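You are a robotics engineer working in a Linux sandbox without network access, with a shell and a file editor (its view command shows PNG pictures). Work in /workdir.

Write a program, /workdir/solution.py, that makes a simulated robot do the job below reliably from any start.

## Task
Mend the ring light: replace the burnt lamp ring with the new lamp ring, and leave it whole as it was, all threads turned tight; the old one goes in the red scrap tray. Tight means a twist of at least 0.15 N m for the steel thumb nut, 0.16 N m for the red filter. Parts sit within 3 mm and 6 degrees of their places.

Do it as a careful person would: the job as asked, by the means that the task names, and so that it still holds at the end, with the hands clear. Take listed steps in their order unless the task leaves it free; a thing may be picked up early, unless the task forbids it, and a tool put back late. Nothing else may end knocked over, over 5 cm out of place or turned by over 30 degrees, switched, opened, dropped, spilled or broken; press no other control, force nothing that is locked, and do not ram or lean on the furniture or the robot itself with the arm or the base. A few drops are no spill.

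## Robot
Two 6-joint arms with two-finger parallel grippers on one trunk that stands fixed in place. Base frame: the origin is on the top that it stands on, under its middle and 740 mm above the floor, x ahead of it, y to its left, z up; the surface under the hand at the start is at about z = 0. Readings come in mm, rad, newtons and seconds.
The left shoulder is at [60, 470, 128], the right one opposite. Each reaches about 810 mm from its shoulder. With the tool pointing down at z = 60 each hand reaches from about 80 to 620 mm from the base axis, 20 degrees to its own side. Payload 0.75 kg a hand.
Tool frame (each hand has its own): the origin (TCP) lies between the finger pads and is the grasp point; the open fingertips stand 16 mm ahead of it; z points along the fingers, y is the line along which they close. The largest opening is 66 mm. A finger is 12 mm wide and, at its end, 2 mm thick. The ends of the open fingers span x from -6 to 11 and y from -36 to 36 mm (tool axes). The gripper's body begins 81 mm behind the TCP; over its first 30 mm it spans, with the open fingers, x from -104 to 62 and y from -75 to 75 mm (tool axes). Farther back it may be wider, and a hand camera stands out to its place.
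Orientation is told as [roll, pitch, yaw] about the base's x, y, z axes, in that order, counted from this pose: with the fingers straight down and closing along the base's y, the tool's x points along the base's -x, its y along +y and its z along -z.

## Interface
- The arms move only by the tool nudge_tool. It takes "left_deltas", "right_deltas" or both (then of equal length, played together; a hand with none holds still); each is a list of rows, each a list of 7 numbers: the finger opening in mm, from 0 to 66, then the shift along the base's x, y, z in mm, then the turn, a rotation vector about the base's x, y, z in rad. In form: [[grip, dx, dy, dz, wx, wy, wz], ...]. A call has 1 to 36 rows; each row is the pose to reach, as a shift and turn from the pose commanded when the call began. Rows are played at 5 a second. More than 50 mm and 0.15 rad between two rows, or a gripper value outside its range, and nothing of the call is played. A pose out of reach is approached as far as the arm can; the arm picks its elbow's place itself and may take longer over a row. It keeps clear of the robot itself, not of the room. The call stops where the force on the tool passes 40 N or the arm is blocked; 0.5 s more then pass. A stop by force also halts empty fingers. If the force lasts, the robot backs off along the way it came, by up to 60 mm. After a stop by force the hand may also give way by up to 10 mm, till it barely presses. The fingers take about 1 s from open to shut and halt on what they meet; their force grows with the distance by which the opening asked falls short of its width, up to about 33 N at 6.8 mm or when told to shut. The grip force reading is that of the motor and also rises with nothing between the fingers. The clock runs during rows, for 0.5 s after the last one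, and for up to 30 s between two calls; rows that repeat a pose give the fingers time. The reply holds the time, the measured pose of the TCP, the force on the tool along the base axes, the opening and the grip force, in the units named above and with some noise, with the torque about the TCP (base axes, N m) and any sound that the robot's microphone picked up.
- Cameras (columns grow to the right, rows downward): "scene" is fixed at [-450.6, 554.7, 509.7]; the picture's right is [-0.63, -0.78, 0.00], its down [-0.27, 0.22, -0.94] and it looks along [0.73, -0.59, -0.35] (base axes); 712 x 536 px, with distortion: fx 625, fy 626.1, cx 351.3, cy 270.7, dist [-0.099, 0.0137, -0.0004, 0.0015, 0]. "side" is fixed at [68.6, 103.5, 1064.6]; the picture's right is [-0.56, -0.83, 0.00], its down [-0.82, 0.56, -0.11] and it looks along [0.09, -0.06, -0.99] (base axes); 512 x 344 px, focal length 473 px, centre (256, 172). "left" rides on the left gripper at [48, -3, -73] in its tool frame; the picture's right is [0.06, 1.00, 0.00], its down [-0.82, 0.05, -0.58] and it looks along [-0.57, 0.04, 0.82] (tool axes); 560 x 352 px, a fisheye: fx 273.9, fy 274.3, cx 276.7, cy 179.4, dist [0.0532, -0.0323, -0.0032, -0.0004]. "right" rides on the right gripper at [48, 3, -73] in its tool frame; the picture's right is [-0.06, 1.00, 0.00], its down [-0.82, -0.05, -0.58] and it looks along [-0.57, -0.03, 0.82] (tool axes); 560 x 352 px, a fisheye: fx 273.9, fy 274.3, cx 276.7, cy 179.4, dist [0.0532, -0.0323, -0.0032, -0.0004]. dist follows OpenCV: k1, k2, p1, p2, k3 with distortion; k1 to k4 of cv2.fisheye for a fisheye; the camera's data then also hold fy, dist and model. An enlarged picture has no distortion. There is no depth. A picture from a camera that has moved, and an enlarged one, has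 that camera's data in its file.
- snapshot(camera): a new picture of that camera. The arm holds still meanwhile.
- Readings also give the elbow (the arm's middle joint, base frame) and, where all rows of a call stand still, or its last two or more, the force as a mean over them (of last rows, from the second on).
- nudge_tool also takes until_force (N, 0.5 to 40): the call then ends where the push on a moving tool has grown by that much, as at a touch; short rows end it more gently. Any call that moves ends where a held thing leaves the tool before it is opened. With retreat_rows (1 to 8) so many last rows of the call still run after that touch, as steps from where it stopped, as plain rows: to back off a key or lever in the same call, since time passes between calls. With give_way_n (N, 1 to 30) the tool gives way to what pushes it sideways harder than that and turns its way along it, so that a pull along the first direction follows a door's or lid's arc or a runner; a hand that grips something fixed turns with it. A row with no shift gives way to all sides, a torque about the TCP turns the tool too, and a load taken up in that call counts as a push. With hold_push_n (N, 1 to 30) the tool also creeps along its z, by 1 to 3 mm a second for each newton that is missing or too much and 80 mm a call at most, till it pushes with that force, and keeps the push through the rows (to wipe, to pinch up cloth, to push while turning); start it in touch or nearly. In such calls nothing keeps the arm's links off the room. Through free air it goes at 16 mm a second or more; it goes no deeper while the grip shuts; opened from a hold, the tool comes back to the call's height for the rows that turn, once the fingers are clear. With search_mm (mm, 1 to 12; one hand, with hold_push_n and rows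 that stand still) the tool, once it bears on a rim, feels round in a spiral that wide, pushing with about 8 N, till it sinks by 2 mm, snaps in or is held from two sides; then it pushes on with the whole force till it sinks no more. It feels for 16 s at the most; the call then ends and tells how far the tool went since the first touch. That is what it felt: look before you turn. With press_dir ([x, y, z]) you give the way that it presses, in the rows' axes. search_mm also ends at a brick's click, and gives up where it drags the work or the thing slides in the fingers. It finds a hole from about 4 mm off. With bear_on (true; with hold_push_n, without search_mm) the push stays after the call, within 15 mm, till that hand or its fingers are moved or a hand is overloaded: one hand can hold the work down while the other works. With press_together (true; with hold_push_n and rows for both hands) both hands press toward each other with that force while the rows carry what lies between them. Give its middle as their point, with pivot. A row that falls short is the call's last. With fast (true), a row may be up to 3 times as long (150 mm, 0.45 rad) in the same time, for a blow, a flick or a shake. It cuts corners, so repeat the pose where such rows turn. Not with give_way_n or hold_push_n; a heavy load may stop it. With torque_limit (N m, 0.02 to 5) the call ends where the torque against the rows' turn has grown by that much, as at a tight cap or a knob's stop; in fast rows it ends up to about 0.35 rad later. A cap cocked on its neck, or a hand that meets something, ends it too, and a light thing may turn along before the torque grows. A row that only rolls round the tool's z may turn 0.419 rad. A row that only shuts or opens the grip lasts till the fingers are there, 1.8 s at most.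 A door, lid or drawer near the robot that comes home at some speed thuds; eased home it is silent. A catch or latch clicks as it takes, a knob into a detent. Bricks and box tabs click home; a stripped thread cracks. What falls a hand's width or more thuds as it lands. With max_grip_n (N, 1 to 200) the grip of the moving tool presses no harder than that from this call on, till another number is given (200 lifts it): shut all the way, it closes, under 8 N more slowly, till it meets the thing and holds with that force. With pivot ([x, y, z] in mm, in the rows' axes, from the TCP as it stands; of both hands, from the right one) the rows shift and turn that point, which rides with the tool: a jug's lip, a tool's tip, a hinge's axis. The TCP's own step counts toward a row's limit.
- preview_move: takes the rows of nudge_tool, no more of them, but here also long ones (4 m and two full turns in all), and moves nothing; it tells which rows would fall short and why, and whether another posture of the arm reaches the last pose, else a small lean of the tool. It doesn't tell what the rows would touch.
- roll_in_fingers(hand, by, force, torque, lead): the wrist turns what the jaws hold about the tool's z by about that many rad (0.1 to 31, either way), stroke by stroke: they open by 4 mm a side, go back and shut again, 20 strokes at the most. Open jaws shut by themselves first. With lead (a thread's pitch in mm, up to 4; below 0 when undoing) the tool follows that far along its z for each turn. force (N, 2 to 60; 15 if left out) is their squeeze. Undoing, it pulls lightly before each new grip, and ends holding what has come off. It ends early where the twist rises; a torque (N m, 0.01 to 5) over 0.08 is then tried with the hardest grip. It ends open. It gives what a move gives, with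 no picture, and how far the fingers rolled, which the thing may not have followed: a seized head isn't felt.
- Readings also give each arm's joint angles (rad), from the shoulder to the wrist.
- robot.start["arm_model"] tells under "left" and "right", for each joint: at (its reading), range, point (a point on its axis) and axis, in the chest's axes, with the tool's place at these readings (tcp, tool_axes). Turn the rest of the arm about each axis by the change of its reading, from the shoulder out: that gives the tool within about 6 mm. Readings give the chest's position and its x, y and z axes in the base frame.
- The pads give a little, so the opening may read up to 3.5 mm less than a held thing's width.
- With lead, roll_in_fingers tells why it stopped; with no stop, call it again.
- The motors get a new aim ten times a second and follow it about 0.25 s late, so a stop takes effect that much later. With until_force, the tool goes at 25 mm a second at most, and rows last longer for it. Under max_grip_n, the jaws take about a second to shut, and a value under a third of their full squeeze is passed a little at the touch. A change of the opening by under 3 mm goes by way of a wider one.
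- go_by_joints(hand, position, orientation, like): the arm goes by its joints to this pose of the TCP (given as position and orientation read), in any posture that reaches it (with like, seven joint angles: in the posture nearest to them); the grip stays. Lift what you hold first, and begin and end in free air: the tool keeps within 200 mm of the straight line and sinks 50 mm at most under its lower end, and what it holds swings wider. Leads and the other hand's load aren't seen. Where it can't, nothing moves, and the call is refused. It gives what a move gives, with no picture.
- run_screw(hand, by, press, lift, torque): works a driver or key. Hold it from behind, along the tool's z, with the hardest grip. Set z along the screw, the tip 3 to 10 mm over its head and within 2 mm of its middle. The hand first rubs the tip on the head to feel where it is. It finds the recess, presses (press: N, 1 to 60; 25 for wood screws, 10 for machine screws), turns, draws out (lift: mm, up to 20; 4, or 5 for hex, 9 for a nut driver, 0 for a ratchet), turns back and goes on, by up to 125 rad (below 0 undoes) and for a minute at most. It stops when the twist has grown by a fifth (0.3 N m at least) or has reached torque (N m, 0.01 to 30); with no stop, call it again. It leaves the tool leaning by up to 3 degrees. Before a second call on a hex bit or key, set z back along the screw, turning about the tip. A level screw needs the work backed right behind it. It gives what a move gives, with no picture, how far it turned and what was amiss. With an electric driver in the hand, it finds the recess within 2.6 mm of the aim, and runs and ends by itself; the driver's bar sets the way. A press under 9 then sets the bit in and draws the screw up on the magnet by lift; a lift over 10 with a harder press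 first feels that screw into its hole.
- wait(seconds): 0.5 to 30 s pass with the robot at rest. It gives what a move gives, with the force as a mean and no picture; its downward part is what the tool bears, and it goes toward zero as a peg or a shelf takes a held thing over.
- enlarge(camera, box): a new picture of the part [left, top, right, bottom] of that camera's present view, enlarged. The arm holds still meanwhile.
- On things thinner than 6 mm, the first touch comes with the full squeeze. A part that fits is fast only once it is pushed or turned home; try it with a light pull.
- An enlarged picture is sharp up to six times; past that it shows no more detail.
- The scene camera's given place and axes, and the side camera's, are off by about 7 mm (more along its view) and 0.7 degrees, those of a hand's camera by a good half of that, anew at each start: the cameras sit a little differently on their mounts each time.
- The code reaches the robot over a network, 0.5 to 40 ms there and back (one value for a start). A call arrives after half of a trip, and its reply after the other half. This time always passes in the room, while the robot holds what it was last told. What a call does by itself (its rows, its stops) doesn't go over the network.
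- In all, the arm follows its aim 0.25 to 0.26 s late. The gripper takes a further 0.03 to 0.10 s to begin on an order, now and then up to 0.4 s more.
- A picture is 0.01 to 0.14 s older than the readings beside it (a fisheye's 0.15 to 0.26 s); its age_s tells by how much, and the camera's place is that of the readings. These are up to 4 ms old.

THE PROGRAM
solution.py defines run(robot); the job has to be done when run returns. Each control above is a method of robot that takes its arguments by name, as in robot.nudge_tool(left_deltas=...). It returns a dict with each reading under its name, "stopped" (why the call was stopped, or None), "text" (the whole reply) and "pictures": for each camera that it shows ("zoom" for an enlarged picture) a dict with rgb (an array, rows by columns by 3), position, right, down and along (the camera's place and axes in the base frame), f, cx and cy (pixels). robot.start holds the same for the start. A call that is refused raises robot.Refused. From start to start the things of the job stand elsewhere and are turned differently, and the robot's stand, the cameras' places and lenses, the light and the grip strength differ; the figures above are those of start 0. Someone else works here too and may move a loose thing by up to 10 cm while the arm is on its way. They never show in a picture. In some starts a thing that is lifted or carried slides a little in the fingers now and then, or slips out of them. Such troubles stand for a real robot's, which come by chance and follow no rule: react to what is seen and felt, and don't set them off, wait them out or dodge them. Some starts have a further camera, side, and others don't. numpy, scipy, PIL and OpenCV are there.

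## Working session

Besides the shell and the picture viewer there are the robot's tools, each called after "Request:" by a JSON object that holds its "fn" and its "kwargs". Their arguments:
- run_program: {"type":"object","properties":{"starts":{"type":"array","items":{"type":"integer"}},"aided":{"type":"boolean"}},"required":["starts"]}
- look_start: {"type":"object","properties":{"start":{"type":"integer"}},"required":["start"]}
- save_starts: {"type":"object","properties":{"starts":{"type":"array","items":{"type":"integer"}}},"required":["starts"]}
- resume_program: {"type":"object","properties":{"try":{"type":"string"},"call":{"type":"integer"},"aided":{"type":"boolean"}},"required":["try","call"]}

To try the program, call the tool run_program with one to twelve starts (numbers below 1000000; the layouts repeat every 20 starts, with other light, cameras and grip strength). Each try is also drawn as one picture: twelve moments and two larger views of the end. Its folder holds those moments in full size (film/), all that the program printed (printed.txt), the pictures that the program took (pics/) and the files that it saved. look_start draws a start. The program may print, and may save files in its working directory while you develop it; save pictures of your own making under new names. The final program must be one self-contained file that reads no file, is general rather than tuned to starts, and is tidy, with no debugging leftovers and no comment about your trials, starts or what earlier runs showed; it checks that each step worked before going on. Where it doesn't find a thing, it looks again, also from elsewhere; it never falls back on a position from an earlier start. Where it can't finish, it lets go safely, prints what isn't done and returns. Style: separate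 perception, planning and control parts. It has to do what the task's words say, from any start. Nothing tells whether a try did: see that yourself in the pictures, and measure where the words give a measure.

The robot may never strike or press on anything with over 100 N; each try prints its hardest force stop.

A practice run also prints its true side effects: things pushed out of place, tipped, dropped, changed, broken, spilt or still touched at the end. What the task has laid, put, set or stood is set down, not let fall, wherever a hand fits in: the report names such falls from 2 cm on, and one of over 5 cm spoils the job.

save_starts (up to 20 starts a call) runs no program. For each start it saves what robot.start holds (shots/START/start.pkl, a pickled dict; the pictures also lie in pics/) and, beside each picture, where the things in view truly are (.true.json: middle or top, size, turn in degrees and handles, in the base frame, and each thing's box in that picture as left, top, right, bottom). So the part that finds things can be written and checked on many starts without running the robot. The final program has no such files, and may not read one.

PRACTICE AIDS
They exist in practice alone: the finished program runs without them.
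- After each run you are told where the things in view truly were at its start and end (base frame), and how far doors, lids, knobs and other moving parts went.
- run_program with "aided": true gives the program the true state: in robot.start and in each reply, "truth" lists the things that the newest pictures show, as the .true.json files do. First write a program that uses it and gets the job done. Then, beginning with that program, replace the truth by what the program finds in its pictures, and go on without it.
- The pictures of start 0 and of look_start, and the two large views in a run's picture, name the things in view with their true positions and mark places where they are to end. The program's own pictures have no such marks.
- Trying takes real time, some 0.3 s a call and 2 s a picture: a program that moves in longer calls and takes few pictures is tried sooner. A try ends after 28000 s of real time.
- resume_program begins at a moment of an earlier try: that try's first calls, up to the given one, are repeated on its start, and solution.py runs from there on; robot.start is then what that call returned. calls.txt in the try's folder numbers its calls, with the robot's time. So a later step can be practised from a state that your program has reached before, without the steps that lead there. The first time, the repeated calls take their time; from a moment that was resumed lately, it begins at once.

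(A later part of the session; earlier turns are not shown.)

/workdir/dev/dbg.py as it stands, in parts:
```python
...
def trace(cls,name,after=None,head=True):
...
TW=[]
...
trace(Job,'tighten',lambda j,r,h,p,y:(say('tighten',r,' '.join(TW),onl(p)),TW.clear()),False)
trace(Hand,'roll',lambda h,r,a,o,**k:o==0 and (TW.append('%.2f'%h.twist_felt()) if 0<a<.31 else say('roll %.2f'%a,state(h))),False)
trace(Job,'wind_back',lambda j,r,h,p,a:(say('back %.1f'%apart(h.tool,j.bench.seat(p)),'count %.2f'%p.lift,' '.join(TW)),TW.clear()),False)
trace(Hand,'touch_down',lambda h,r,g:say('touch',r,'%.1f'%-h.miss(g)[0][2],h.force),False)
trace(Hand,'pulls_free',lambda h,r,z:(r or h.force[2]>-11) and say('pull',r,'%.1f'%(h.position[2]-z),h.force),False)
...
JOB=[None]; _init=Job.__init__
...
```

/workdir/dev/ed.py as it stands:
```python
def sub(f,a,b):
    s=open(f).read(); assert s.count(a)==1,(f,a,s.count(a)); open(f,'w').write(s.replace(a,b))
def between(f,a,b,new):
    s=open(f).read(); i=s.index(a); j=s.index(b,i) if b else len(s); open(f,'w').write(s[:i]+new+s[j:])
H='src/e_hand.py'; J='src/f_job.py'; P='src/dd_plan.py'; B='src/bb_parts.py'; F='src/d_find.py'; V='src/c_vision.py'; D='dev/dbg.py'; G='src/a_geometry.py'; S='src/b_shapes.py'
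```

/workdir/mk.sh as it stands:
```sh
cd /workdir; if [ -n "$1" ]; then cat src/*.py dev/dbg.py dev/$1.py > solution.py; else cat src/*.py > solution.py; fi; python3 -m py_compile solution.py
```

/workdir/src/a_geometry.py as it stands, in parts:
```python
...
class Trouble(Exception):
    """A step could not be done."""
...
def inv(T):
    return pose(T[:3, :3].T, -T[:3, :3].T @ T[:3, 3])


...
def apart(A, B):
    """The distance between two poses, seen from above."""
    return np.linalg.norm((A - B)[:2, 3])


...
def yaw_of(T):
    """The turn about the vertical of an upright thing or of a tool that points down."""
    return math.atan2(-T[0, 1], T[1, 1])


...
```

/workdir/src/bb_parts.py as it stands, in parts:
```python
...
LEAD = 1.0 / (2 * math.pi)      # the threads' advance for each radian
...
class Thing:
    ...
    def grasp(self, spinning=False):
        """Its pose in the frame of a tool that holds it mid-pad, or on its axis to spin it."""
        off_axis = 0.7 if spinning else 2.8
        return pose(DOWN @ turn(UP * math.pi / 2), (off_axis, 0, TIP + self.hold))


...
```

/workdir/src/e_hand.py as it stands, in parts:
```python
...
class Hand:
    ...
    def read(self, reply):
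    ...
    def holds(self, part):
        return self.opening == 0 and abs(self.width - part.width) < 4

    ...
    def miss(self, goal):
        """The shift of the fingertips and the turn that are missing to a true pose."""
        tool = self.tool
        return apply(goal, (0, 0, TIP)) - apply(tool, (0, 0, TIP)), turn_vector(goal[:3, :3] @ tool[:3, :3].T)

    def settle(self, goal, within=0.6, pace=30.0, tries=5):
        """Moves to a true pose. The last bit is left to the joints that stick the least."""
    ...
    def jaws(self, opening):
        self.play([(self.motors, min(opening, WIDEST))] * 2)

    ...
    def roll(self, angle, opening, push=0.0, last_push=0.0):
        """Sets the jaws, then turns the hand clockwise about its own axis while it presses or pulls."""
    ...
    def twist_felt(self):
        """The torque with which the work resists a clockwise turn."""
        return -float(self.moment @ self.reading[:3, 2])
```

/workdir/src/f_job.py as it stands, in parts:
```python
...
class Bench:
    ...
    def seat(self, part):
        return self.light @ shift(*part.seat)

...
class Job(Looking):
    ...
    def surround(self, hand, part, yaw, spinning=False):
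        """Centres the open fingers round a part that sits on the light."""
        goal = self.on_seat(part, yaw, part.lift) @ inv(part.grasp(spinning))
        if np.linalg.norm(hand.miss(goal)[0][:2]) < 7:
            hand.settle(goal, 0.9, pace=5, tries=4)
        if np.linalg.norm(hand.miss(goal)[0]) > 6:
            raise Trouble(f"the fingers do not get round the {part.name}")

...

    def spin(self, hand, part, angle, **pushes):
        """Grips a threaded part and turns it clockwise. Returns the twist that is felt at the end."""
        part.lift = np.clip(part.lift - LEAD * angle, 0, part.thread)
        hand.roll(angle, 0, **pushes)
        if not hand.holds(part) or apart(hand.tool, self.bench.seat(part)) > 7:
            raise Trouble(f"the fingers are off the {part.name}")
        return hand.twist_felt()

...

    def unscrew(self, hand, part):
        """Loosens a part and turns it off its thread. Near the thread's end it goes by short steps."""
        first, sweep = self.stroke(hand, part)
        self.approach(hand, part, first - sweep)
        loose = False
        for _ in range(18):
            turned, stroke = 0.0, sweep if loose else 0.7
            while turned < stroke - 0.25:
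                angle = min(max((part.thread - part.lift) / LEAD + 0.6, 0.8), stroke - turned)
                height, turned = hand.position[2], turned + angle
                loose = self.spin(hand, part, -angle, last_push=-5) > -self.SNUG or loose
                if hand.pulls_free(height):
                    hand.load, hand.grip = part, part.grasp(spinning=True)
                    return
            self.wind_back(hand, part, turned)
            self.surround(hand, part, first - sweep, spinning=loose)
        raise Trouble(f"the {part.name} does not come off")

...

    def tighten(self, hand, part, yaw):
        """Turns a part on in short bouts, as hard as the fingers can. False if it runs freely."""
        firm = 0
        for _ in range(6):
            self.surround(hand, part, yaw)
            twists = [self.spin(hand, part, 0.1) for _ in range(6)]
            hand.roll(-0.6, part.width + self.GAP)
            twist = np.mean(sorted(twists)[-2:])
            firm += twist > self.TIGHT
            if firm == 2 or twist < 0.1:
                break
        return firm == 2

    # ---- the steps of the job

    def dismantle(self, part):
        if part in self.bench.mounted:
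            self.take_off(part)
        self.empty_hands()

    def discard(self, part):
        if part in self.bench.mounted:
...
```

```bash
cd /workdir; cat runs/020_start41/log.txt | cut -c1-200; head -3 runs/020_start41/calls.txt; sed -n 212,219p runs/019_start41/calls.txt; grep -n "^ 21[2-8]" runs/019_start41/log.txt | cut -c1-160
```

```text
 216  365  > put_on left thumb nut
 216  365   > fetch left left thumb nut
 216  365   > set_on left left thumb nut 1.56
 218  367    STOPPED stopped in row 3 (left hand): the held thing left the tool; the commanded pose is now the  [0.0, 1.0, -0.6] [0.6, -0.1, -0.2] [261.3, 77.2, 167.4] [268.6, -439.9, 256.9]
 218  367    ! play stopped in row 3 (left hand): the held thing left the tool; the commanded pose is now the measured one
 218  367  Trouble('stopped in row 3 (left hand): the held thing left the tool; the commanded pose is now the measured one')
 218  367  cpu 0.07360841500000004
1 0.9 s go_by_joints
2 1.7 s go_by_joints
3 4.2 s nudge_tool
212 360.2 s nudge_tool
213 364.6 s nudge_tool
214 365.8 s nudge_tool
215 367.1 s nudge_tool
216 367.1 s enlarge
217 370.3 s nudge_tool
218 370.4 s enlarge
219 372.2 s nudge_tool
192: 212  360    back 1.3 count 5.17 
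193: 212  360    settle 0.9 True [ 0.1 -0.5 -0.2]
194: 213  365    roll -5.30 [262.9  91.4 148.2] yaw 88 w 22.6 F [ 3.  -3.8 -2.7] tw -0.01
195: 214  366    pull True 7.9 [ 0.4 -1.1 -3.8]
196: 215  367   push [ 1.  -1.2  2.6] [261.7  93.1 156.9] yaw 89 w 22.6 F [-1.6  1.8 -2.8] tw 0.03
197: 216  367   grip [ 0.7 -0.1  0.  -0.  -2.4 -0.8] w 22.6 at [262.   92.1 135.3] [([258.0, 75.0, 144.0], -79.0, 1), ([260.0, -13.0, 125.0], -90.0, 0)]
198: 216  367   sight 0.83 [-0.1 -0.  -0.1  0.1 -0.7  0.3]
199: 216  367  > put_on left thumb nut
200: 216  367   > fetch left left thumb nut
201: 216  367   > set_on left left thumb nut 1.56
202: 217  370    travel left [263.6  90.4 163.3]/90 [ 1.3 -1.  -0. ]
203: 218  370    grip [ 1.3 -0.3  0.   0.  -2.1 -0.4] w 22.6 at [262.6  89.8 141.2] [([259.0, 73.0, 149.0], -78.0, 2), ([260.0, -13.0, 125.0], -90.0, 0)]
204: 218  370    sight 0.83 [-0.1  0.2  0.1  0.1 -0.5 -0.1]
```

```bash
cd /workdir; python3 - <<'E'
exec(open('dev/ed.py').read())
between(J,'    def spin(','    def unscrew(','''    def off_pads(self, hand, part):
        """How far the axis of a part on the light lies from the middle of the finger pads."""
        return apart(hand.tool @ part.grasp(), self.bench.seat(part))

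    def spin(self, hand, part, angle, **pushes):
        """Grips a threaded part and turns it clockwise. Returns the twist that is felt at the end."""
        part.lift = np.clip(part.lift - LEAD * angle, 0, part.thread)
        hand.roll(angle, 0, **pushes)
        if not hand.holds(part) or self.off_pads(hand, part) > 8:
            raise Trouble(f"the fingers are off the {part.name}")
        return hand.twist_felt()

    def wind_back(self, hand, part, angle):
        """Opens the fingers and turns them round a threaded part without touching it."""
        hand.jaws(part.width + self.GAP)
        if apart(hand.tool, self.bench.seat(part)) > 3:
            self.surround(hand, part, yaw_of(hand.tool), spinning=True)
        hand.roll(angle, hand.opening)

''')
between(J,'    def tighten(','    # ---- the steps','''    def tighten(self, hand, part, yaw):
        """Turns a part on in short bouts, as hard as the fingers can. False if it runs freely."""
        firm = 0
        for _ in range(6):
            self.surround(hand, part, yaw)
            twists = []
            while len(twists) < 2 or len(twists) < 6 and self.off_pads(hand, part) < 4:
                twists.append(self.spin(hand, part, 0.1))
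            hand.jaws(part.width + self.GAP)
            twist = np.mean(sorted(twists)[-2:])
            firm += twist > self.TIGHT
            if firm == 2 or twist < 0.1:
                break
        return firm == 2

''')
sub(J,'''        if np.linalg.norm(hand.miss(goal)[0][:2]) < 7:
            hand.settle(goal, 0.9, pace=5, tries=4)
        if np.linalg.norm(hand.miss(goal)[0]) > 6:
''','''        if np.linalg.norm(hand.miss(goal)[0][:2]) < 8:
            hand.settle(goal, 0.9, pace=5, tries=4)
        if np.linalg.norm(hand.miss(goal)[0]) > 6:
''')
sub(D,"TW.append('%.2f'%h.twist_felt())","TW.append('%.2f/%.0f'%(h.twist_felt(),padx(h)))")
sub(D,"TW=[]\n","TW=[]\ndef padx(h):\n    b=JOB[0].bench; p=min(b.parts[5:],key=lambda p:apart(h.tool,b.seat(p))); return (inv(h.tool)@b.seat(p))[0,3]\n")
sub(D,"trace(Hand,'touch_down'","trace(Hand,'jaws',lambda h,r,o:TW and TW.append('open/%.0f'%padx(h)),False)\ntrace(Hand,'touch_down'")
E
sh mk.sh full
```

```text
(no output)
```

```bash
cd /workdir; python3 - <<'E'
exec(open('dev/ed.py').read())
sub(J,'''        for _ in range(6):
            self.surround(hand, part, yaw)
            twists = []''','''        for bout in range(6):
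            self.surround(hand, part, yaw - 0.17 * bout)
            twists = []''')
E
sh mk.sh full
```

```text
(no output)
```

Request:
{"fn": "run_program", "kwargs": {"starts": [46,52,50,60,61,62,63,68,56,57,59,55], "aided": true}}

```text
start 46: the program ran to its end; ended at 1425 s after 826 calls; force stops 0; side effects: none; picture: runs/021_start46/film.png
truly, at the start (base frame, mm): lamp ring middle [177.0, 14.0, 7.0], turned -29.0 degrees; reflector ring middle [260.0, 80.0, 82.0], turned -90.0 degrees; diffuser ring middle [260.0, 80.0, 93.0], turned -90.0 degrees; polariser ring middle [260.0, 80.0, 103.0], turned -90.0 degrees; lamp clamp middle [260.0, 80.0, 113.0], turned -90.0 degrees; steel thumb nut middle [260.0, 123.0, 125.0], turned -90.0 degrees; steel thumb nut middle [260.0, 37.0, 125.0], turned -90.0 degrees; red filter middle [260.0, 80.0, 124.0], turned -90.0 degrees; burnt lamp ring middle [260.0, 80.0, 69.0], turned -90.0 degrees; red scrap tray top [230.0, -220.0, 4.0], turned -90.0 degrees; ring light leaflet middle [477.0, 67.0, 133.0], turned -85.0 degrees; scrap tray middle [230.0, -220.0, 14.0], turned -90.0 degrees
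truly, at the end (base frame, mm): lamp ring middle [260.0, 80.0, 69.0], turned 51.0 degrees; reflector ring middle [259.0, 80.0, 82.0], turned -60.0 degrees; diffuser ring middle [260.0, 80.0, 93.0], turned -86.0 degrees; polariser ring middle [260.0, 80.0, 103.0], turned -90.0 degrees; lamp clamp middle [261.0, 80.0, 113.0], turned -90.0 degrees; steel thumb nut middle [260.0, 123.0, 125.0], turned 85.0 degrees; steel thumb nut middle [260.0, 37.0, 125.0], turned 150.0 degrees; red filter middle [260.0, 80.0, 124.0], turned -90.0 degrees; burnt lamp ring middle [227.0, -217.0, 11.0], turned -73.0 degrees; red scrap tray top [230.0, -220.0, 4.0], turned -90.0 degrees; scrap tray middle [230.0, -220.0, 14.0], turned -90.0 degrees; notebook middle [550.0, 540.0, 7.0], turned -82.0 degrees; pen pot middle [600.0, -420.0, 49.0], turned -90.0 degrees; ring light leaflet middle [477.0, 67.0, 133.0], turned -85.0 degrees
Amiss: stopped in row 5 (left hand): the held thing left the tool; the commanded pose is now the measured one.
Amiss: the fingers do not get round the left thumb nut.
The ring light is mended.

start 52: the program ran to its end; ended at 1344 s after 786 calls; force stops 0; side effects: none; picture: runs/021_start52/film.png
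truly, at the start (base frame, mm): lamp ring middle [297.0, -68.0, 7.0], turned 87.0 degrees; reflector ring middle [260.0, 80.0, 82.0], turned -90.0 degrees; diffuser ring middle [260.0, 80.0, 93.0], turned -90.0 degrees; polariser ring middle [260.0, 80.0, 103.0], turned -90.0 degrees; lamp clamp middle [260.0, 80.0, 113.0], turned -90.0 degrees; steel thumb nut middle [260.0, 123.0, 125.0], turned -90.0 degrees; steel thumb nut middle [260.0, 37.0, 125.0], turned -90.0 degrees; red filter middle [260.0, 80.0, 124.0], turned -90.0 degrees; burnt lamp ring middle [260.0, 80.0, 69.0], turned -90.0 degrees; red scrap tray top [230.0, -220.0, 4.0], turned -90.0 degrees; scrap tray middle [230.0, -220.0, 14.0], turned -90.0 degrees; ring light leaflet middle [529.0, 113.0, 133.0], turned -87.0 degrees
truly, at the end (base frame, mm): lamp ring middle [261.0, 80.0, 69.0], turned -63.0 degrees; reflector ring middle [261.0, 80.0, 82.0], turned -90.0 degrees; diffuser ring middle [261.0, 79.0, 93.0], turned -91.0 degrees; polariser ring middle [260.0, 79.0, 103.0], turned -30.0 degrees; lamp clamp middle [260.0, 79.0, 113.0], turned -90.0 degrees; steel thumb nut middle [260.0, 123.0, 125.0], turned 176.0 degrees; steel thumb nut middle [260.0, 37.0, 125.0], turned 151.0 degrees; red filter middle [260.0, 80.0, 124.0], turned -54.0 degrees; burnt lamp ring middle [233.0, -224.0, 11.0], turned 150.0 degrees; red scrap tray top [228.0, -224.0, 4.0], turned -90.0 degrees; scrap tray middle [228.0, -224.0, 14.0], turned -90.0 degrees; pen pot middle [600.0, -420.0, 49.0], turned -90.0 degrees; notebook middle [550.0, 540.0, 7.0], turned -82.0 degrees
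The ring light is mended.

start 50: the program ran to its end; ended at 637 s after 345 calls; force stops 0; side effects: none; picture: runs/021_start50/film.png
truly, at the start (base frame, mm): lamp ring middle [81.0, -75.0, 7.0], turned -164.0 degrees; reflector ring middle [210.0, 80.0, 82.0], turned -90.0 degrees; diffuser ring middle [210.0, 80.0, 93.0], turned -90.0 degrees; polariser ring middle [210.0, 80.0, 103.0], turned -90.0 degrees; lamp clamp middle [210.0, 80.0, 113.0], turned -90.0 degrees; steel thumb nut middle [210.0, 123.0, 125.0], turned -90.0 degrees; steel thumb nut middle [210.0, 37.0, 125.0], turned -90.0 degrees; red filter middle [210.0, 80.0, 124.0], turned -90.0 degrees; burnt lamp ring middle [210.0, 80.0, 69.0], turned -90.0 degrees; red scrap tray top [246.0, -56.0, 4.0], turned -66.0 degrees; ring light leaflet middle [483.0, 190.0, 133.0], turned -84.0 degrees; scrap tray middle [246.0, -56.0, 14.0], turned -66.0 degrees
truly, at the end (base frame, mm): lamp ring middle [81.0, -75.0, 7.0], turned -164.0 degrees; reflector ring middle [70.0, 237.0, 6.0], turned -60.0 degrees; diffuser ring middle [318.0, 304.0, 5.0], turned -139.0 degrees; polariser ring middle [337.0, 94.0, 5.0], turned -89.0 degrees; lamp clamp middle [160.0, 227.0, 4.0], turned 90.0 degrees; steel thumb nut middle [343.0, 175.0, 8.0], turned 17.0 degrees; steel thumb nut middle [75.0, 157.0, 8.0], turned 5.0 degrees; red filter middle [264.0, 231.0, 7.0], turned -17.0 degrees; burnt lamp ring middle [251.0, -55.0, 11.0], turned -150.0 degrees; red scrap tray top [246.0, -56.0, 4.0], turned -66.0 degrees; pen pot middle [550.0, -420.0, 49.0], turned -90.0 degrees; notebook middle [500.0, 540.0, 7.0], turned -82.0 degrees; ring light leaflet middle [483.0, 190.0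, 133.0], turned -84.0 degrees; steel parts dish middle [520.0, -690.0, 21.0], turned -90.0 degrees; scrap tray middle [246.0, -56.0, 14.0], turned -66.0 degrees
Amiss: no hand can get at the new lamp ring.
Amiss: no hand can get at the new lamp ring.
Amiss: no hand can get at the new lamp ring.
Amiss: no hand can get at the new lamp ring.
Amiss: no hand can get at the new lamp ring.
Amiss: no hand can get at the new lamp ring.
Not done: put on the new lamp ring; put on the reflector ring; put on the diffuser ring; put on the polariser ring; put on the lamp clamp; put on the left thumb nut; put on the right thumb nut; put on the red filter.

start 60: the program ran to its end; ended at 1303 s after 756 calls; force stops 0; side effects: none; picture: runs/021_start60/film.png
truly, at the start (base frame, mm): lamp ring middle [128.0, 112.0, 7.0], turned 10.0 degrees; reflector ring middle [260.0, 80.0, 82.0], turned -90.0 degrees; diffuser ring middle [260.0, 80.0, 93.0], turned -90.0 degrees; polariser ring middle [260.0, 80.0, 103.0], turned -90.0 degrees; lamp clamp middle [260.0, 80.0, 113.0], turned -90.0 degrees; steel thumb nut middle [260.0, 123.0, 125.0], turned -90.0 degrees; steel thumb nut middle [260.0, 37.0, 125.0], turned -90.0 degrees; red filter middle [260.0, 80.0, 124.0], turned -90.0 degrees; burnt lamp ring middle [260.0, 80.0, 69.0], turned -90.0 degrees; red scrap tray top [230.0, -220.0, 4.0], turned -90.0 degrees; ring light leaflet middle [505.0, 198.0, 133.0], turned -80.0 degrees; scrap tray middle [230.0, -220.0, 14.0], turned -90.0 degrees
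truly, at the end (base frame, mm): lamp ring middle [260.0, 79.0, 69.0], turned 9.0 degrees; reflector ring middle [261.0, 80.0, 82.0], turned -89.0 degrees; diffuser ring middle [261.0, 80.0, 93.0], turned -83.0 degrees; polariser ring middle [260.0, 79.0, 103.0], turned -91.0 degrees; lamp clamp middle [260.0, 79.0, 113.0], turned -90.0 degrees; steel thumb nut middle [260.0, 123.0, 125.0], turned 174.0 degrees; steel thumb nut middle [260.0, 37.0, 125.0], turned 153.0 degrees; red filter middle [260.0, 80.0, 124.0], turned 65.0 degrees; burnt lamp ring middle [227.0, -220.0, 11.0], turned 101.0 degrees; red scrap tray top [230.0, -220.0, 4.0], turned -90.0 degrees; scrap tray middle [230.0, -220.0, 14.0], turned -90.0 degrees; ring light leaflet middle [505.0, 198.0, 133.0], turned -80.0 degrees; pen pot middle [600.0, -420.0, 49.0], turned -90.0 degrees; notebook middle [550.0, 540.0, 7.0], turned -82.0 degrees
The ring light is mended.

start 61: the program ran to its end; ended at 1398 s after 832 calls; force stops 0; side effects: none; picture: runs/021_start61/film.png
truly, at the start (base frame, mm): lamp ring middle [226.0, -146.0, 7.0], turned -85.0 degrees; reflector ring middle [260.0, 30.0, 82.0], turned -90.0 degrees; diffuser ring middle [260.0, 30.0, 93.0], turned -90.0 degrees; polariser ring middle [260.0, 30.0, 103.0], turned -90.0 degrees; lamp clamp middle [260.0, 30.0, 113.0], turned -90.0 degrees; steel thumb nut middle [260.0, 73.0, 125.0], turned -90.0 degrees; steel thumb nut middle [260.0, -13.0, 125.0], turned -90.0 degrees; red filter middle [260.0, 30.0, 124.0], turned -90.0 degrees; burnt lamp ring middle [260.0, 30.0, 69.0], turned -90.0 degrees; red scrap tray top [230.0, -270.0, 4.0], turned -90.0 degrees; ring light leaflet middle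 [443.0, 60.0, 133.0], turned -97.0 degrees; scrap tray middle [230.0, -270.0, 14.0], turned -90.0 degrees
truly, at the end (base frame, mm): lamp ring middle [260.0, 29.0, 69.0], turned 65.0 degrees; reflector ring middle [259.0, 30.0, 82.0], turned -120.0 degrees; diffuser ring middle [260.0, 29.0, 93.0], turned -79.0 degrees; polariser ring middle [260.0, 29.0, 103.0], turned -90.0 degrees; lamp clamp middle [261.0, 29.0, 113.0], turned -90.0 degrees; steel thumb nut middle [260.0, 73.0, 125.0], turned 141.0 degrees; steel thumb nut middle [260.0, -13.0, 125.0], turned 179.0 degrees; red filter middle [260.0, 30.0, 124.0], turned -49.0 degrees; burnt lamp ring middle [225.0, -267.0, 11.0], turned 62.0 degrees; red scrap tray top [227.0, -265.0, 4.0], turned -90.0 degrees; scrap tray middle [227.0, -265.0, 14.0], turned -90.0 degrees; notebook middle [550.0, 490.0, 7.0], turned -82.0 degrees; pen pot middle [600.0, -470.0, 49.0], turned -90.0 degrees; ring light leaflet middle [443.0, 60.0, 133.0], turned -97.0 degrees
The ring light is mended.

start 62: the program ran to its end; ended at 850 s after 455 calls; force stops 1, the hardest at 51 N; side effects: rl burnt is still touched; picture: runs/021_start62/film.png
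truly, at the start (base frame, mm): lamp ring middle [162.0, 93.0, 7.0], turned 175.0 degrees; reflector ring middle [310.0, 30.0, 82.0], turned -90.0 degrees; diffuser ring middle [310.0, 30.0, 93.0], turned -90.0 degrees; polariser ring middle [310.0, 30.0, 103.0], turned -90.0 degrees; lamp clamp middle [310.0, 30.0, 113.0], turned -90.0 degrees; steel thumb nut middle [310.0, 73.0, 125.0], turned -90.0 degrees; steel thumb nut middle [310.0, -13.0, 125.0], turned -90.0 degrees; red filter middle [310.0, 30.0, 124.0], turned -90.0 degrees; burnt lamp ring middle [310.0, 30.0, 69.0], turned -90.0 degrees; red scrap tray top [339.0, -130.0, 4.0], turned 67.0 degrees; scrap tray middle [339.0, -130.0, 14.0], turned 67.0 degrees; ring light leaflet middle [601.0, 69.0, 133.0], turned -95.0 degrees
truly, at the end (base frame, mm): lamp ring middle [162.0, 93.0, 7.0], turned 175.0 degrees; reflector ring middle [132.0, -89.0, 6.0], turned -5.0 degrees; diffuser ring middle [339.0, 266.0, 5.0], turned -88.0 degrees; polariser ring middle [393.0, 191.0, 5.0], turned -90.0 degrees; lamp clamp middle [202.0, 195.0, 4.0], turned -90.0 degrees; steel thumb nut middle [436.0, 128.0, 8.0], turned 19.0 degrees; steel thumb nut middle [237.0, -115.0, 8.0], turned 126.0 degrees; red filter middle [302.0, 188.0, 7.0], turned -171.0 degrees; burnt lamp ring middle [346.0, 360.0, 44.0], turned -79.0 degrees; red scrap tray top [339.0, -130.0, 4.0], turned 67.0 degrees; notebook middle [600.0, 490.0, 7.0], turned -82.0 degrees; ring light leaflet middle [601.0, 69.0, 133.0], turned -95.0 degrees; scrap tray middle [339.0, -130.0, 14.0], turned 67.0 degrees
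Amiss: the reflector ring is not in the fingers.
Amiss: the reflector ring could not be set down.
Amiss: the reflector ring could not be set down.
Amiss: stopped in row 4 (left hand): the force on the tool passed its limit at 51 N (the readings are from after the stop); the commanded pose is now the measured one.
Amiss: the reflector ring is not in the fingers.
Amiss: the reflector ring is not in the fingers.
Amiss: the reflector ring is not in the fingers.
Amiss: the reflector ring is not in the fingers.
Amiss: the reflector ring is not in the fingers.
Amiss: the reflector ring is not in the fingers.
Amiss: the reflector ring is not in the fingers.
Amiss: the reflector ring is not in the fingers.
Not done: take off the reflector ring; put the burnt lamp ring in the tray; put on the new lamp ring; put on the reflector ring; put on the diffuser ring; put on the polariser ring; put on the lamp clamp; put on the left thumb nut; put on the right thumb nut; put on the red filter.

start 63: the program ran to its end; ended at 1394 s after 841 calls; force stops 0; side effects: none; picture: runs/021_start63/film.png
truly, at the start (base frame, mm): lamp ring middle [153.0, -113.0, 7.0], turned -78.0 degrees; reflector ring middle [310.0, 30.0, 82.0], turned -90.0 degrees; diffuser ring middle [310.0, 30.0, 93.0], turned -90.0 degrees; polariser ring middle [310.0, 30.0, 103.0], turned -90.0 degrees; lamp clamp middle [310.0, 30.0, 113.0], turned -90.0 degrees; steel thumb nut middle [310.0, 73.0, 125.0], turned -90.0 degrees; steel thumb nut middle [310.0, -13.0, 125.0], turned -90.0 degrees; red filter middle [310.0, 30.0, 124.0], turned -90.0 degrees; burnt lamp ring middle [310.0, 30.0, 69.0], turned -90.0 degrees; red scrap tray top [280.0, -270.0, 4.0], turned -90.0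 degrees; scrap tray middle [280.0, -270.0, 14.0], turned -90.0 degrees; ring light leaflet middle [573.0, -61.0, 133.0], turned -93.0 degrees
truly, at the end (base frame, mm): lamp ring middle [310.0, 29.0, 69.0], turned -78.0 degrees; reflector ring middle [311.0, 30.0, 82.0], turned -90.0 degrees; diffuser ring middle [310.0, 29.0, 93.0], turned -90.0 degrees; polariser ring middle [310.0, 30.0, 103.0], turned -90.0 degrees; lamp clamp middle [310.0, 30.0, 113.0], turned -90.0 degrees; steel thumb nut middle [310.0, 73.0, 125.0], turned 173.0 degrees; steel thumb nut middle [310.0, -13.0, 125.0], turned 131.0 degrees; red filter middle [310.0, 30.0, 124.0], turned -62.0 degrees; burnt lamp ring middle [283.0, -266.0, 11.0], turned -149.0 degrees; red scrap tray top [280.0, -270.0, 4.0], turned -90.0 degrees; scrap tray middle [280.0, -270.0, 14.0], turned -90.0 degrees; notebook middle [600.0, 490.0, 7.0], turned -82.0 degrees
The ring light is mended.

start 68: the program ran to its end; ended at 1430 s after 868 calls; force stops 0; side effects: none; picture: runs/021_start68/film.png
truly, at the start (base frame, mm): lamp ring middle [279.0, -201.0, 7.0], turned -133.0 degrees; reflector ring middle [360.0, -20.0, 82.0], turned -90.0 degrees; diffuser ring middle [360.0, -20.0, 93.0], turned -90.0 degrees; polariser ring middle [360.0, -20.0, 103.0], turned -90.0 degrees; lamp clamp middle [360.0, -20.0, 113.0], turned -90.0 degrees; steel thumb nut middle [360.0, 23.0, 125.0], turned -90.0 degrees; steel thumb nut middle [360.0, -63.0, 125.0], turned -90.0 degrees; red filter middle [360.0, -20.0, 124.0], turned -90.0 degrees; burnt lamp ring middle [360.0, -20.0, 69.0], turned -90.0 degrees; red scrap tray top [330.0, -320.0, 4.0], turned -90.0 degrees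; scrap tray middle [330.0, -320.0, 14.0], turned -90.0 degrees; ring light leaflet middle [619.0, 15.0, 133.0], turned -94.0 degrees
truly, at the end (base frame, mm): lamp ring middle [360.0, -19.0, 69.0], turned -114.0 degrees; reflector ring middle [359.0, -20.0, 82.0], turned -90.0 degrees; diffuser ring middle [359.0, -20.0, 93.0], turned -87.0 degrees; polariser ring middle [360.0, -20.0, 103.0], turned -99.0 degrees; lamp clamp middle [360.0, -21.0, 113.0], turned -90.0 degrees; steel thumb nut middle [360.0, 23.0, 125.0], turned 180.0 degrees; steel thumb nut middle [360.0, -63.0, 125.0], turned 168.0 degrees; red filter middle [360.0, -20.0, 124.0], turned -55.0 degrees; burnt lamp ring middle [333.0, -317.0, 11.0], turned 180.0 degrees; red scrap tray top [330.0, -320.0, 4.0], turned -90.0 degrees; scrap tray middle [330.0, -320.0, 14.0], turned -90.0 degrees
Amiss: the fingers do not get round the red filter.
The ring light is mended.

start 56: the program ran to its end; ended at 673 s after 357 calls; force stops 0; side effects: none; picture: runs/021_start56/film.png
truly, at the start (base frame, mm): lamp ring middle [212.0, -101.0, 7.0], turned 22.0 degrees; reflector ring middle [260.0, 30.0, 82.0], turned -90.0 degrees; diffuser ring middle [260.0, 30.0, 93.0], turned -90.0 degrees; polariser ring middle [260.0, 30.0, 103.0], turned -90.0 degrees; lamp clamp middle [260.0, 30.0, 113.0], turned -90.0 degrees; steel thumb nut middle [260.0, 73.0, 125.0], turned -90.0 degrees; steel thumb nut middle [260.0, -13.0, 125.0], turned -90.0 degrees; red filter middle [260.0, 30.0, 124.0], turned -90.0 degrees; burnt lamp ring middle [260.0, 30.0, 69.0], turned -90.0 degrees; red scrap tray top [230.0, -270.0, 4.0], turned -90.0 degrees; ring light leaflet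 middle [465.0, 46.0, 133.0], turned -81.0 degrees; scrap tray middle [230.0, -270.0, 14.0], turned -90.0 degrees
truly, at the end (base frame, mm): lamp ring middle [212.0, -101.0, 7.0], turned 22.0 degrees; reflector ring middle [290.0, 270.0, 6.0], turned -90.0 degrees; diffuser ring middle [118.0, -44.0, 5.0], turned -27.0 degrees; polariser ring middle [286.0, 180.0, 5.0], turned -150.0 degrees; lamp clamp middle [93.0, 148.0, 4.0], turned -90.0 degrees; steel thumb nut middle [-110.0, -89.0, 12.0], turned 24.0 degrees; steel thumb nut middle [285.0, -126.0, 8.0], turned 38.0 degrees; red filter middle [195.0, 175.0, 7.0], turned -143.0 degrees; burnt lamp ring middle [61.0, 21.0, 7.0], turned -79.0 degrees; red scrap tray top [230.0, -270.0, 4.0], turned -90.0 degrees; scrap tray middle [230.0, -270.0, 14.0], turned -90.0 degrees; pen pot middle [600.0, -470.0, 49.0], turned -90.0 degrees
Amiss: stopped in row 8 (left hand): the held thing left the tool; the commanded pose is now the measured one.
Amiss: no hand can get at the burnt lamp ring.
Amiss: no hand can get at the burnt lamp ring.
Amiss: no hand can get at the burnt lamp ring.
Amiss: no hand can get at the burnt lamp ring.
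Amiss: no hand can get at the burnt lamp ring.
Amiss: no hand can get at the burnt lamp ring.
Not done: put the burnt lamp ring in the tray; put on the new lamp ring; put on the reflector ring; put on the diffuser ring; put on the polariser ring; put on the lamp clamp; put on the left thumb nut; put on the right thumb nut; put on the red filter.

start 57: the program ran to its end; ended at 1285 s after 748 calls; force stops 0; side effects: none; picture: runs/021_start57/film.png
truly, at the start (base frame, mm): lamp ring middle [142.0, -128.0, 7.0], turned -123.0 degrees; reflector ring middle [260.0, 80.0, 82.0], turned -90.0 degrees; diffuser ring middle [260.0, 80.0, 93.0], turned -90.0 degrees; polariser ring middle [260.0, 80.0, 103.0], turned -90.0 degrees; lamp clamp middle [260.0, 80.0, 113.0], turned -90.0 degrees; steel thumb nut middle [260.0, 123.0, 125.0], turned -90.0 degrees; steel thumb nut middle [260.0, 37.0, 125.0], turned -90.0 degrees; red filter middle [260.0, 80.0, 124.0], turned -90.0 degrees; burnt lamp ring middle [260.0, 80.0, 69.0], turned -90.0 degrees; red scrap tray top [275.0, -80.0, 4.0], turned -85.0 degrees; scrap tray middle [275.0, -80.0, 14.0], turned -85.0 degrees; ring light leaflet middle [525.0, 3.0, 133.0], turned -89.0 degrees
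truly, at the end (base frame, mm): lamp ring middle [260.0, 79.0, 69.0], turned 57.0 degrees; reflector ring middle [260.0, 80.0, 82.0], turned -87.0 degrees; diffuser ring middle [261.0, 80.0, 93.0], turned -90.0 degrees; polariser ring middle [261.0, 80.0, 103.0], turned -90.0 degrees; lamp clamp middle [261.0, 80.0, 113.0], turned -90.0 degrees; steel thumb nut middle [260.0, 123.0, 125.0], turned -147.0 degrees; steel thumb nut middle [260.0, 37.0, 125.0], turned 153.0 degrees; red filter middle [260.0, 80.0, 124.0], turned -71.0 degrees; burnt lamp ring middle [276.0, -79.0, 11.0], turned 48.0 degrees; red scrap tray top [275.0, -80.0, 4.0], turned -85.0 degrees; pen pot middle [600.0, -420.0, 49.0], turned -90.0 degrees; notebook middle [550.0, 540.0, 7.0], turned -82.0 degrees; scrap tray middle [275.0, -80.0, 14.0], turned -85.0 degrees
The ring light is mended.

start 59: the program ran to its end; ended at 1280 s after 738 calls; force stops 0; side effects: none; picture: runs/021_start59/film.png
truly, at the start (base frame, mm): lamp ring middle [160.0, 207.0, 7.0], turned 43.0 degrees; reflector ring middle [210.0, 80.0, 82.0], turned -90.0 degrees; diffuser ring middle [210.0, 80.0, 93.0], turned -90.0 degrees; polariser ring middle [210.0, 80.0, 103.0], turned -90.0 degrees; lamp clamp middle [210.0, 80.0, 113.0], turned -90.0 degrees; steel thumb nut middle [210.0, 123.0, 125.0], turned -90.0 degrees; steel thumb nut middle [210.0, 37.0, 125.0], turned -90.0 degrees; red filter middle [210.0, 80.0, 124.0], turned -90.0 degrees; burnt lamp ring middle [210.0, 80.0, 69.0], turned -90.0 degrees; red scrap tray top [180.0, -220.0, 4.0], turned -90.0 degrees; ring light leaflet middle [422.0, 65.0, 133.0], turned -92.0 degrees; scrap tray middle [180.0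, -220.0, 14.0], turned -90.0 degrees
truly, at the end (base frame, mm): lamp ring middle [210.0, 79.0, 69.0], turned -178.0 degrees; reflector ring middle [210.0, 79.0, 82.0], turned -90.0 degrees; diffuser ring middle [210.0, 79.0, 93.0], turned -90.0 degrees; polariser ring middle [210.0, 79.0, 103.0], turned -59.0 degrees; lamp clamp middle [210.0, 79.0, 113.0], turned -90.0 degrees; steel thumb nut middle [210.0, 123.0, 125.0], turned 165.0 degrees; steel thumb nut middle [210.0, 37.0, 125.0], turned 144.0 degrees; red filter middle [210.0, 80.0, 124.0], turned -55.0 degrees; burnt lamp ring middle [178.0, -219.0, 11.0], turned 71.0 degrees; red scrap tray top [180.0, -220.0, 4.0], turned -90.0 degrees; scrap tray middle [180.0, -220.0, 14.0], turned -90.0 degrees; notebook middle [500.0, 540.0, 7.0], turned -82.0 degrees; pen pot middle [550.0, -420.0, 49.0], turned -90.0 degrees; ring light leaflet middle [428.0, 64.0, 133.0], turned -94.0 degrees; steel parts dish middle [520.0, -690.0, 21.0], turned -90.0 degrees
The ring light is mended.

start 55: the program ran to its end; ended at 1264 s after 704 calls; force stops 0; side effects: none; picture: runs/021_start55/film.png
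truly, at the start (base frame, mm): lamp ring middle [74.0, 140.0, 7.0], turned -66.0 degrees; reflector ring middle [210.0, 30.0, 82.0], turned -90.0 degrees; diffuser ring middle [210.0, 30.0, 93.0], turned -90.0 degrees; polariser ring middle [210.0, 30.0, 103.0], turned -90.0 degrees; lamp clamp middle [210.0, 30.0, 113.0], turned -90.0 degrees; steel thumb nut middle [210.0, 73.0, 125.0], turned -90.0 degrees; steel thumb nut middle [210.0, -13.0, 125.0], turned -90.0 degrees; red filter middle [210.0, 30.0, 124.0], turned -90.0 degrees; burnt lamp ring middle [210.0, 30.0, 69.0], turned -90.0 degrees; red scrap tray top [180.0, -270.0, 4.0], turned -90.0 degrees; ring light leaflet middle [400.0, -35.0, 133.0], turned -87.0 degrees; scrap tray middle [180.0, -270.0, 14.0], turned -90.0 degrees
truly, at the end (base frame, mm): lamp ring middle [210.0, 29.0, 69.0], turned -116.0 degrees; reflector ring middle [210.0, 29.0, 82.0], turned -89.0 degrees; diffuser ring middle [210.0, 29.0, 93.0], turned -90.0 degrees; polariser ring middle [210.0, 29.0, 103.0], turned -89.0 degrees; lamp clamp middle [211.0, 29.0, 113.0], turned -90.0 degrees; steel thumb nut middle [210.0, 73.0, 125.0], turned 165.0 degrees; steel thumb nut middle [210.0, -13.0, 125.0], turned 152.0 degrees; red filter middle [146.0, 126.0, 7.0], turned -138.0 degrees; burnt lamp ring middle [183.0, -268.0, 11.0], turned 22.0 degrees; red scrap tray top [180.0, -270.0, 4.0], turned -90.0 degrees; scrap tray middle [180.0, -270.0, 14.0], turned -90.0 degrees; pen pot middle [550.0, -470.0, 49.0], turned -90.0 degrees; notebook middle [500.0, 490.0, 7.0], turned -82.0 degrees
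Amiss: stopped in row 5 (left hand): the held thing left the tool; the commanded pose is now the measured one.
Amiss: no hand can get at the red filter.
Amiss: no hand can get at the red filter.
Amiss: no hand can get at the red filter.
Amiss: no hand can get at the red filter.
Amiss: no hand can get at the red filter.
Amiss: no hand can get at the red filter.
Not done: put on the red filter.
```

```bash
cd /workdir; ls; ls src dev runs | head -150; wc -l src/*.py
```

```text
__pycache__
dev
mk.sh
mont.py
pics
runs
shots
solution.py
src
start0
v
dev:
dbg.py
dims0.py
e1.py
e2.py
e3.py
e4.py
e5.py
e6.py
e7.py
e8.py
e_hand_v1.py
ed.py
ef.py
full.py
g.py
h1.py
lib.py
m0.py
pics.py
res.py
rolls.py
slides.py
t1.py
t10.py
t11.py
t12.py
t13.py
t14.py
t2.py
t20.py
t21.py
t3.py
t4.py
t5.py
t6.py
t7.py
t8.py
t9.py

runs:
002_start0
003_start6
004_start0
005_start0
006_start0
007_start0
008_start0
009_start0
009_start1
009_start2
010_start0
011_start0
011_start1
011_start2
011_start3
012_start0
012_start1
012_start3
013_start0
013_start2
014_start0
014_start1
014_start3
014_start7
015_start1
015_start7
015_start8
016_start2
016_start4
016_start5
016_start6
016_start8
016_start9
017_start0
018_start24
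018_start25
018_start26
018_start27
018_start29
018_start30
018_start31
018_start32
018_start33
018_start34
018_start35
018_start38
019_start41
019_start43
019_start47
020_start41
021_start46
021_start50
021_start52
021_start55
021_start56
021_start57
021_start59
021_start60
021_start61
021_start62
021_start63
021_start68

src:
a_geometry.py
b_shapes.py
bb_parts.py
c_vision.py
d_find.py
dd_plan.py
e_hand.py
f_job.py
  155 src/a_geometry.py
  130 src/b_shapes.py
   97 src/bb_parts.py
  217 src/c_vision.py
  157 src/d_find.py
  156 src/dd_plan.py
  249 src/e_hand.py
  550 src/f_job.py
 1711 total
```

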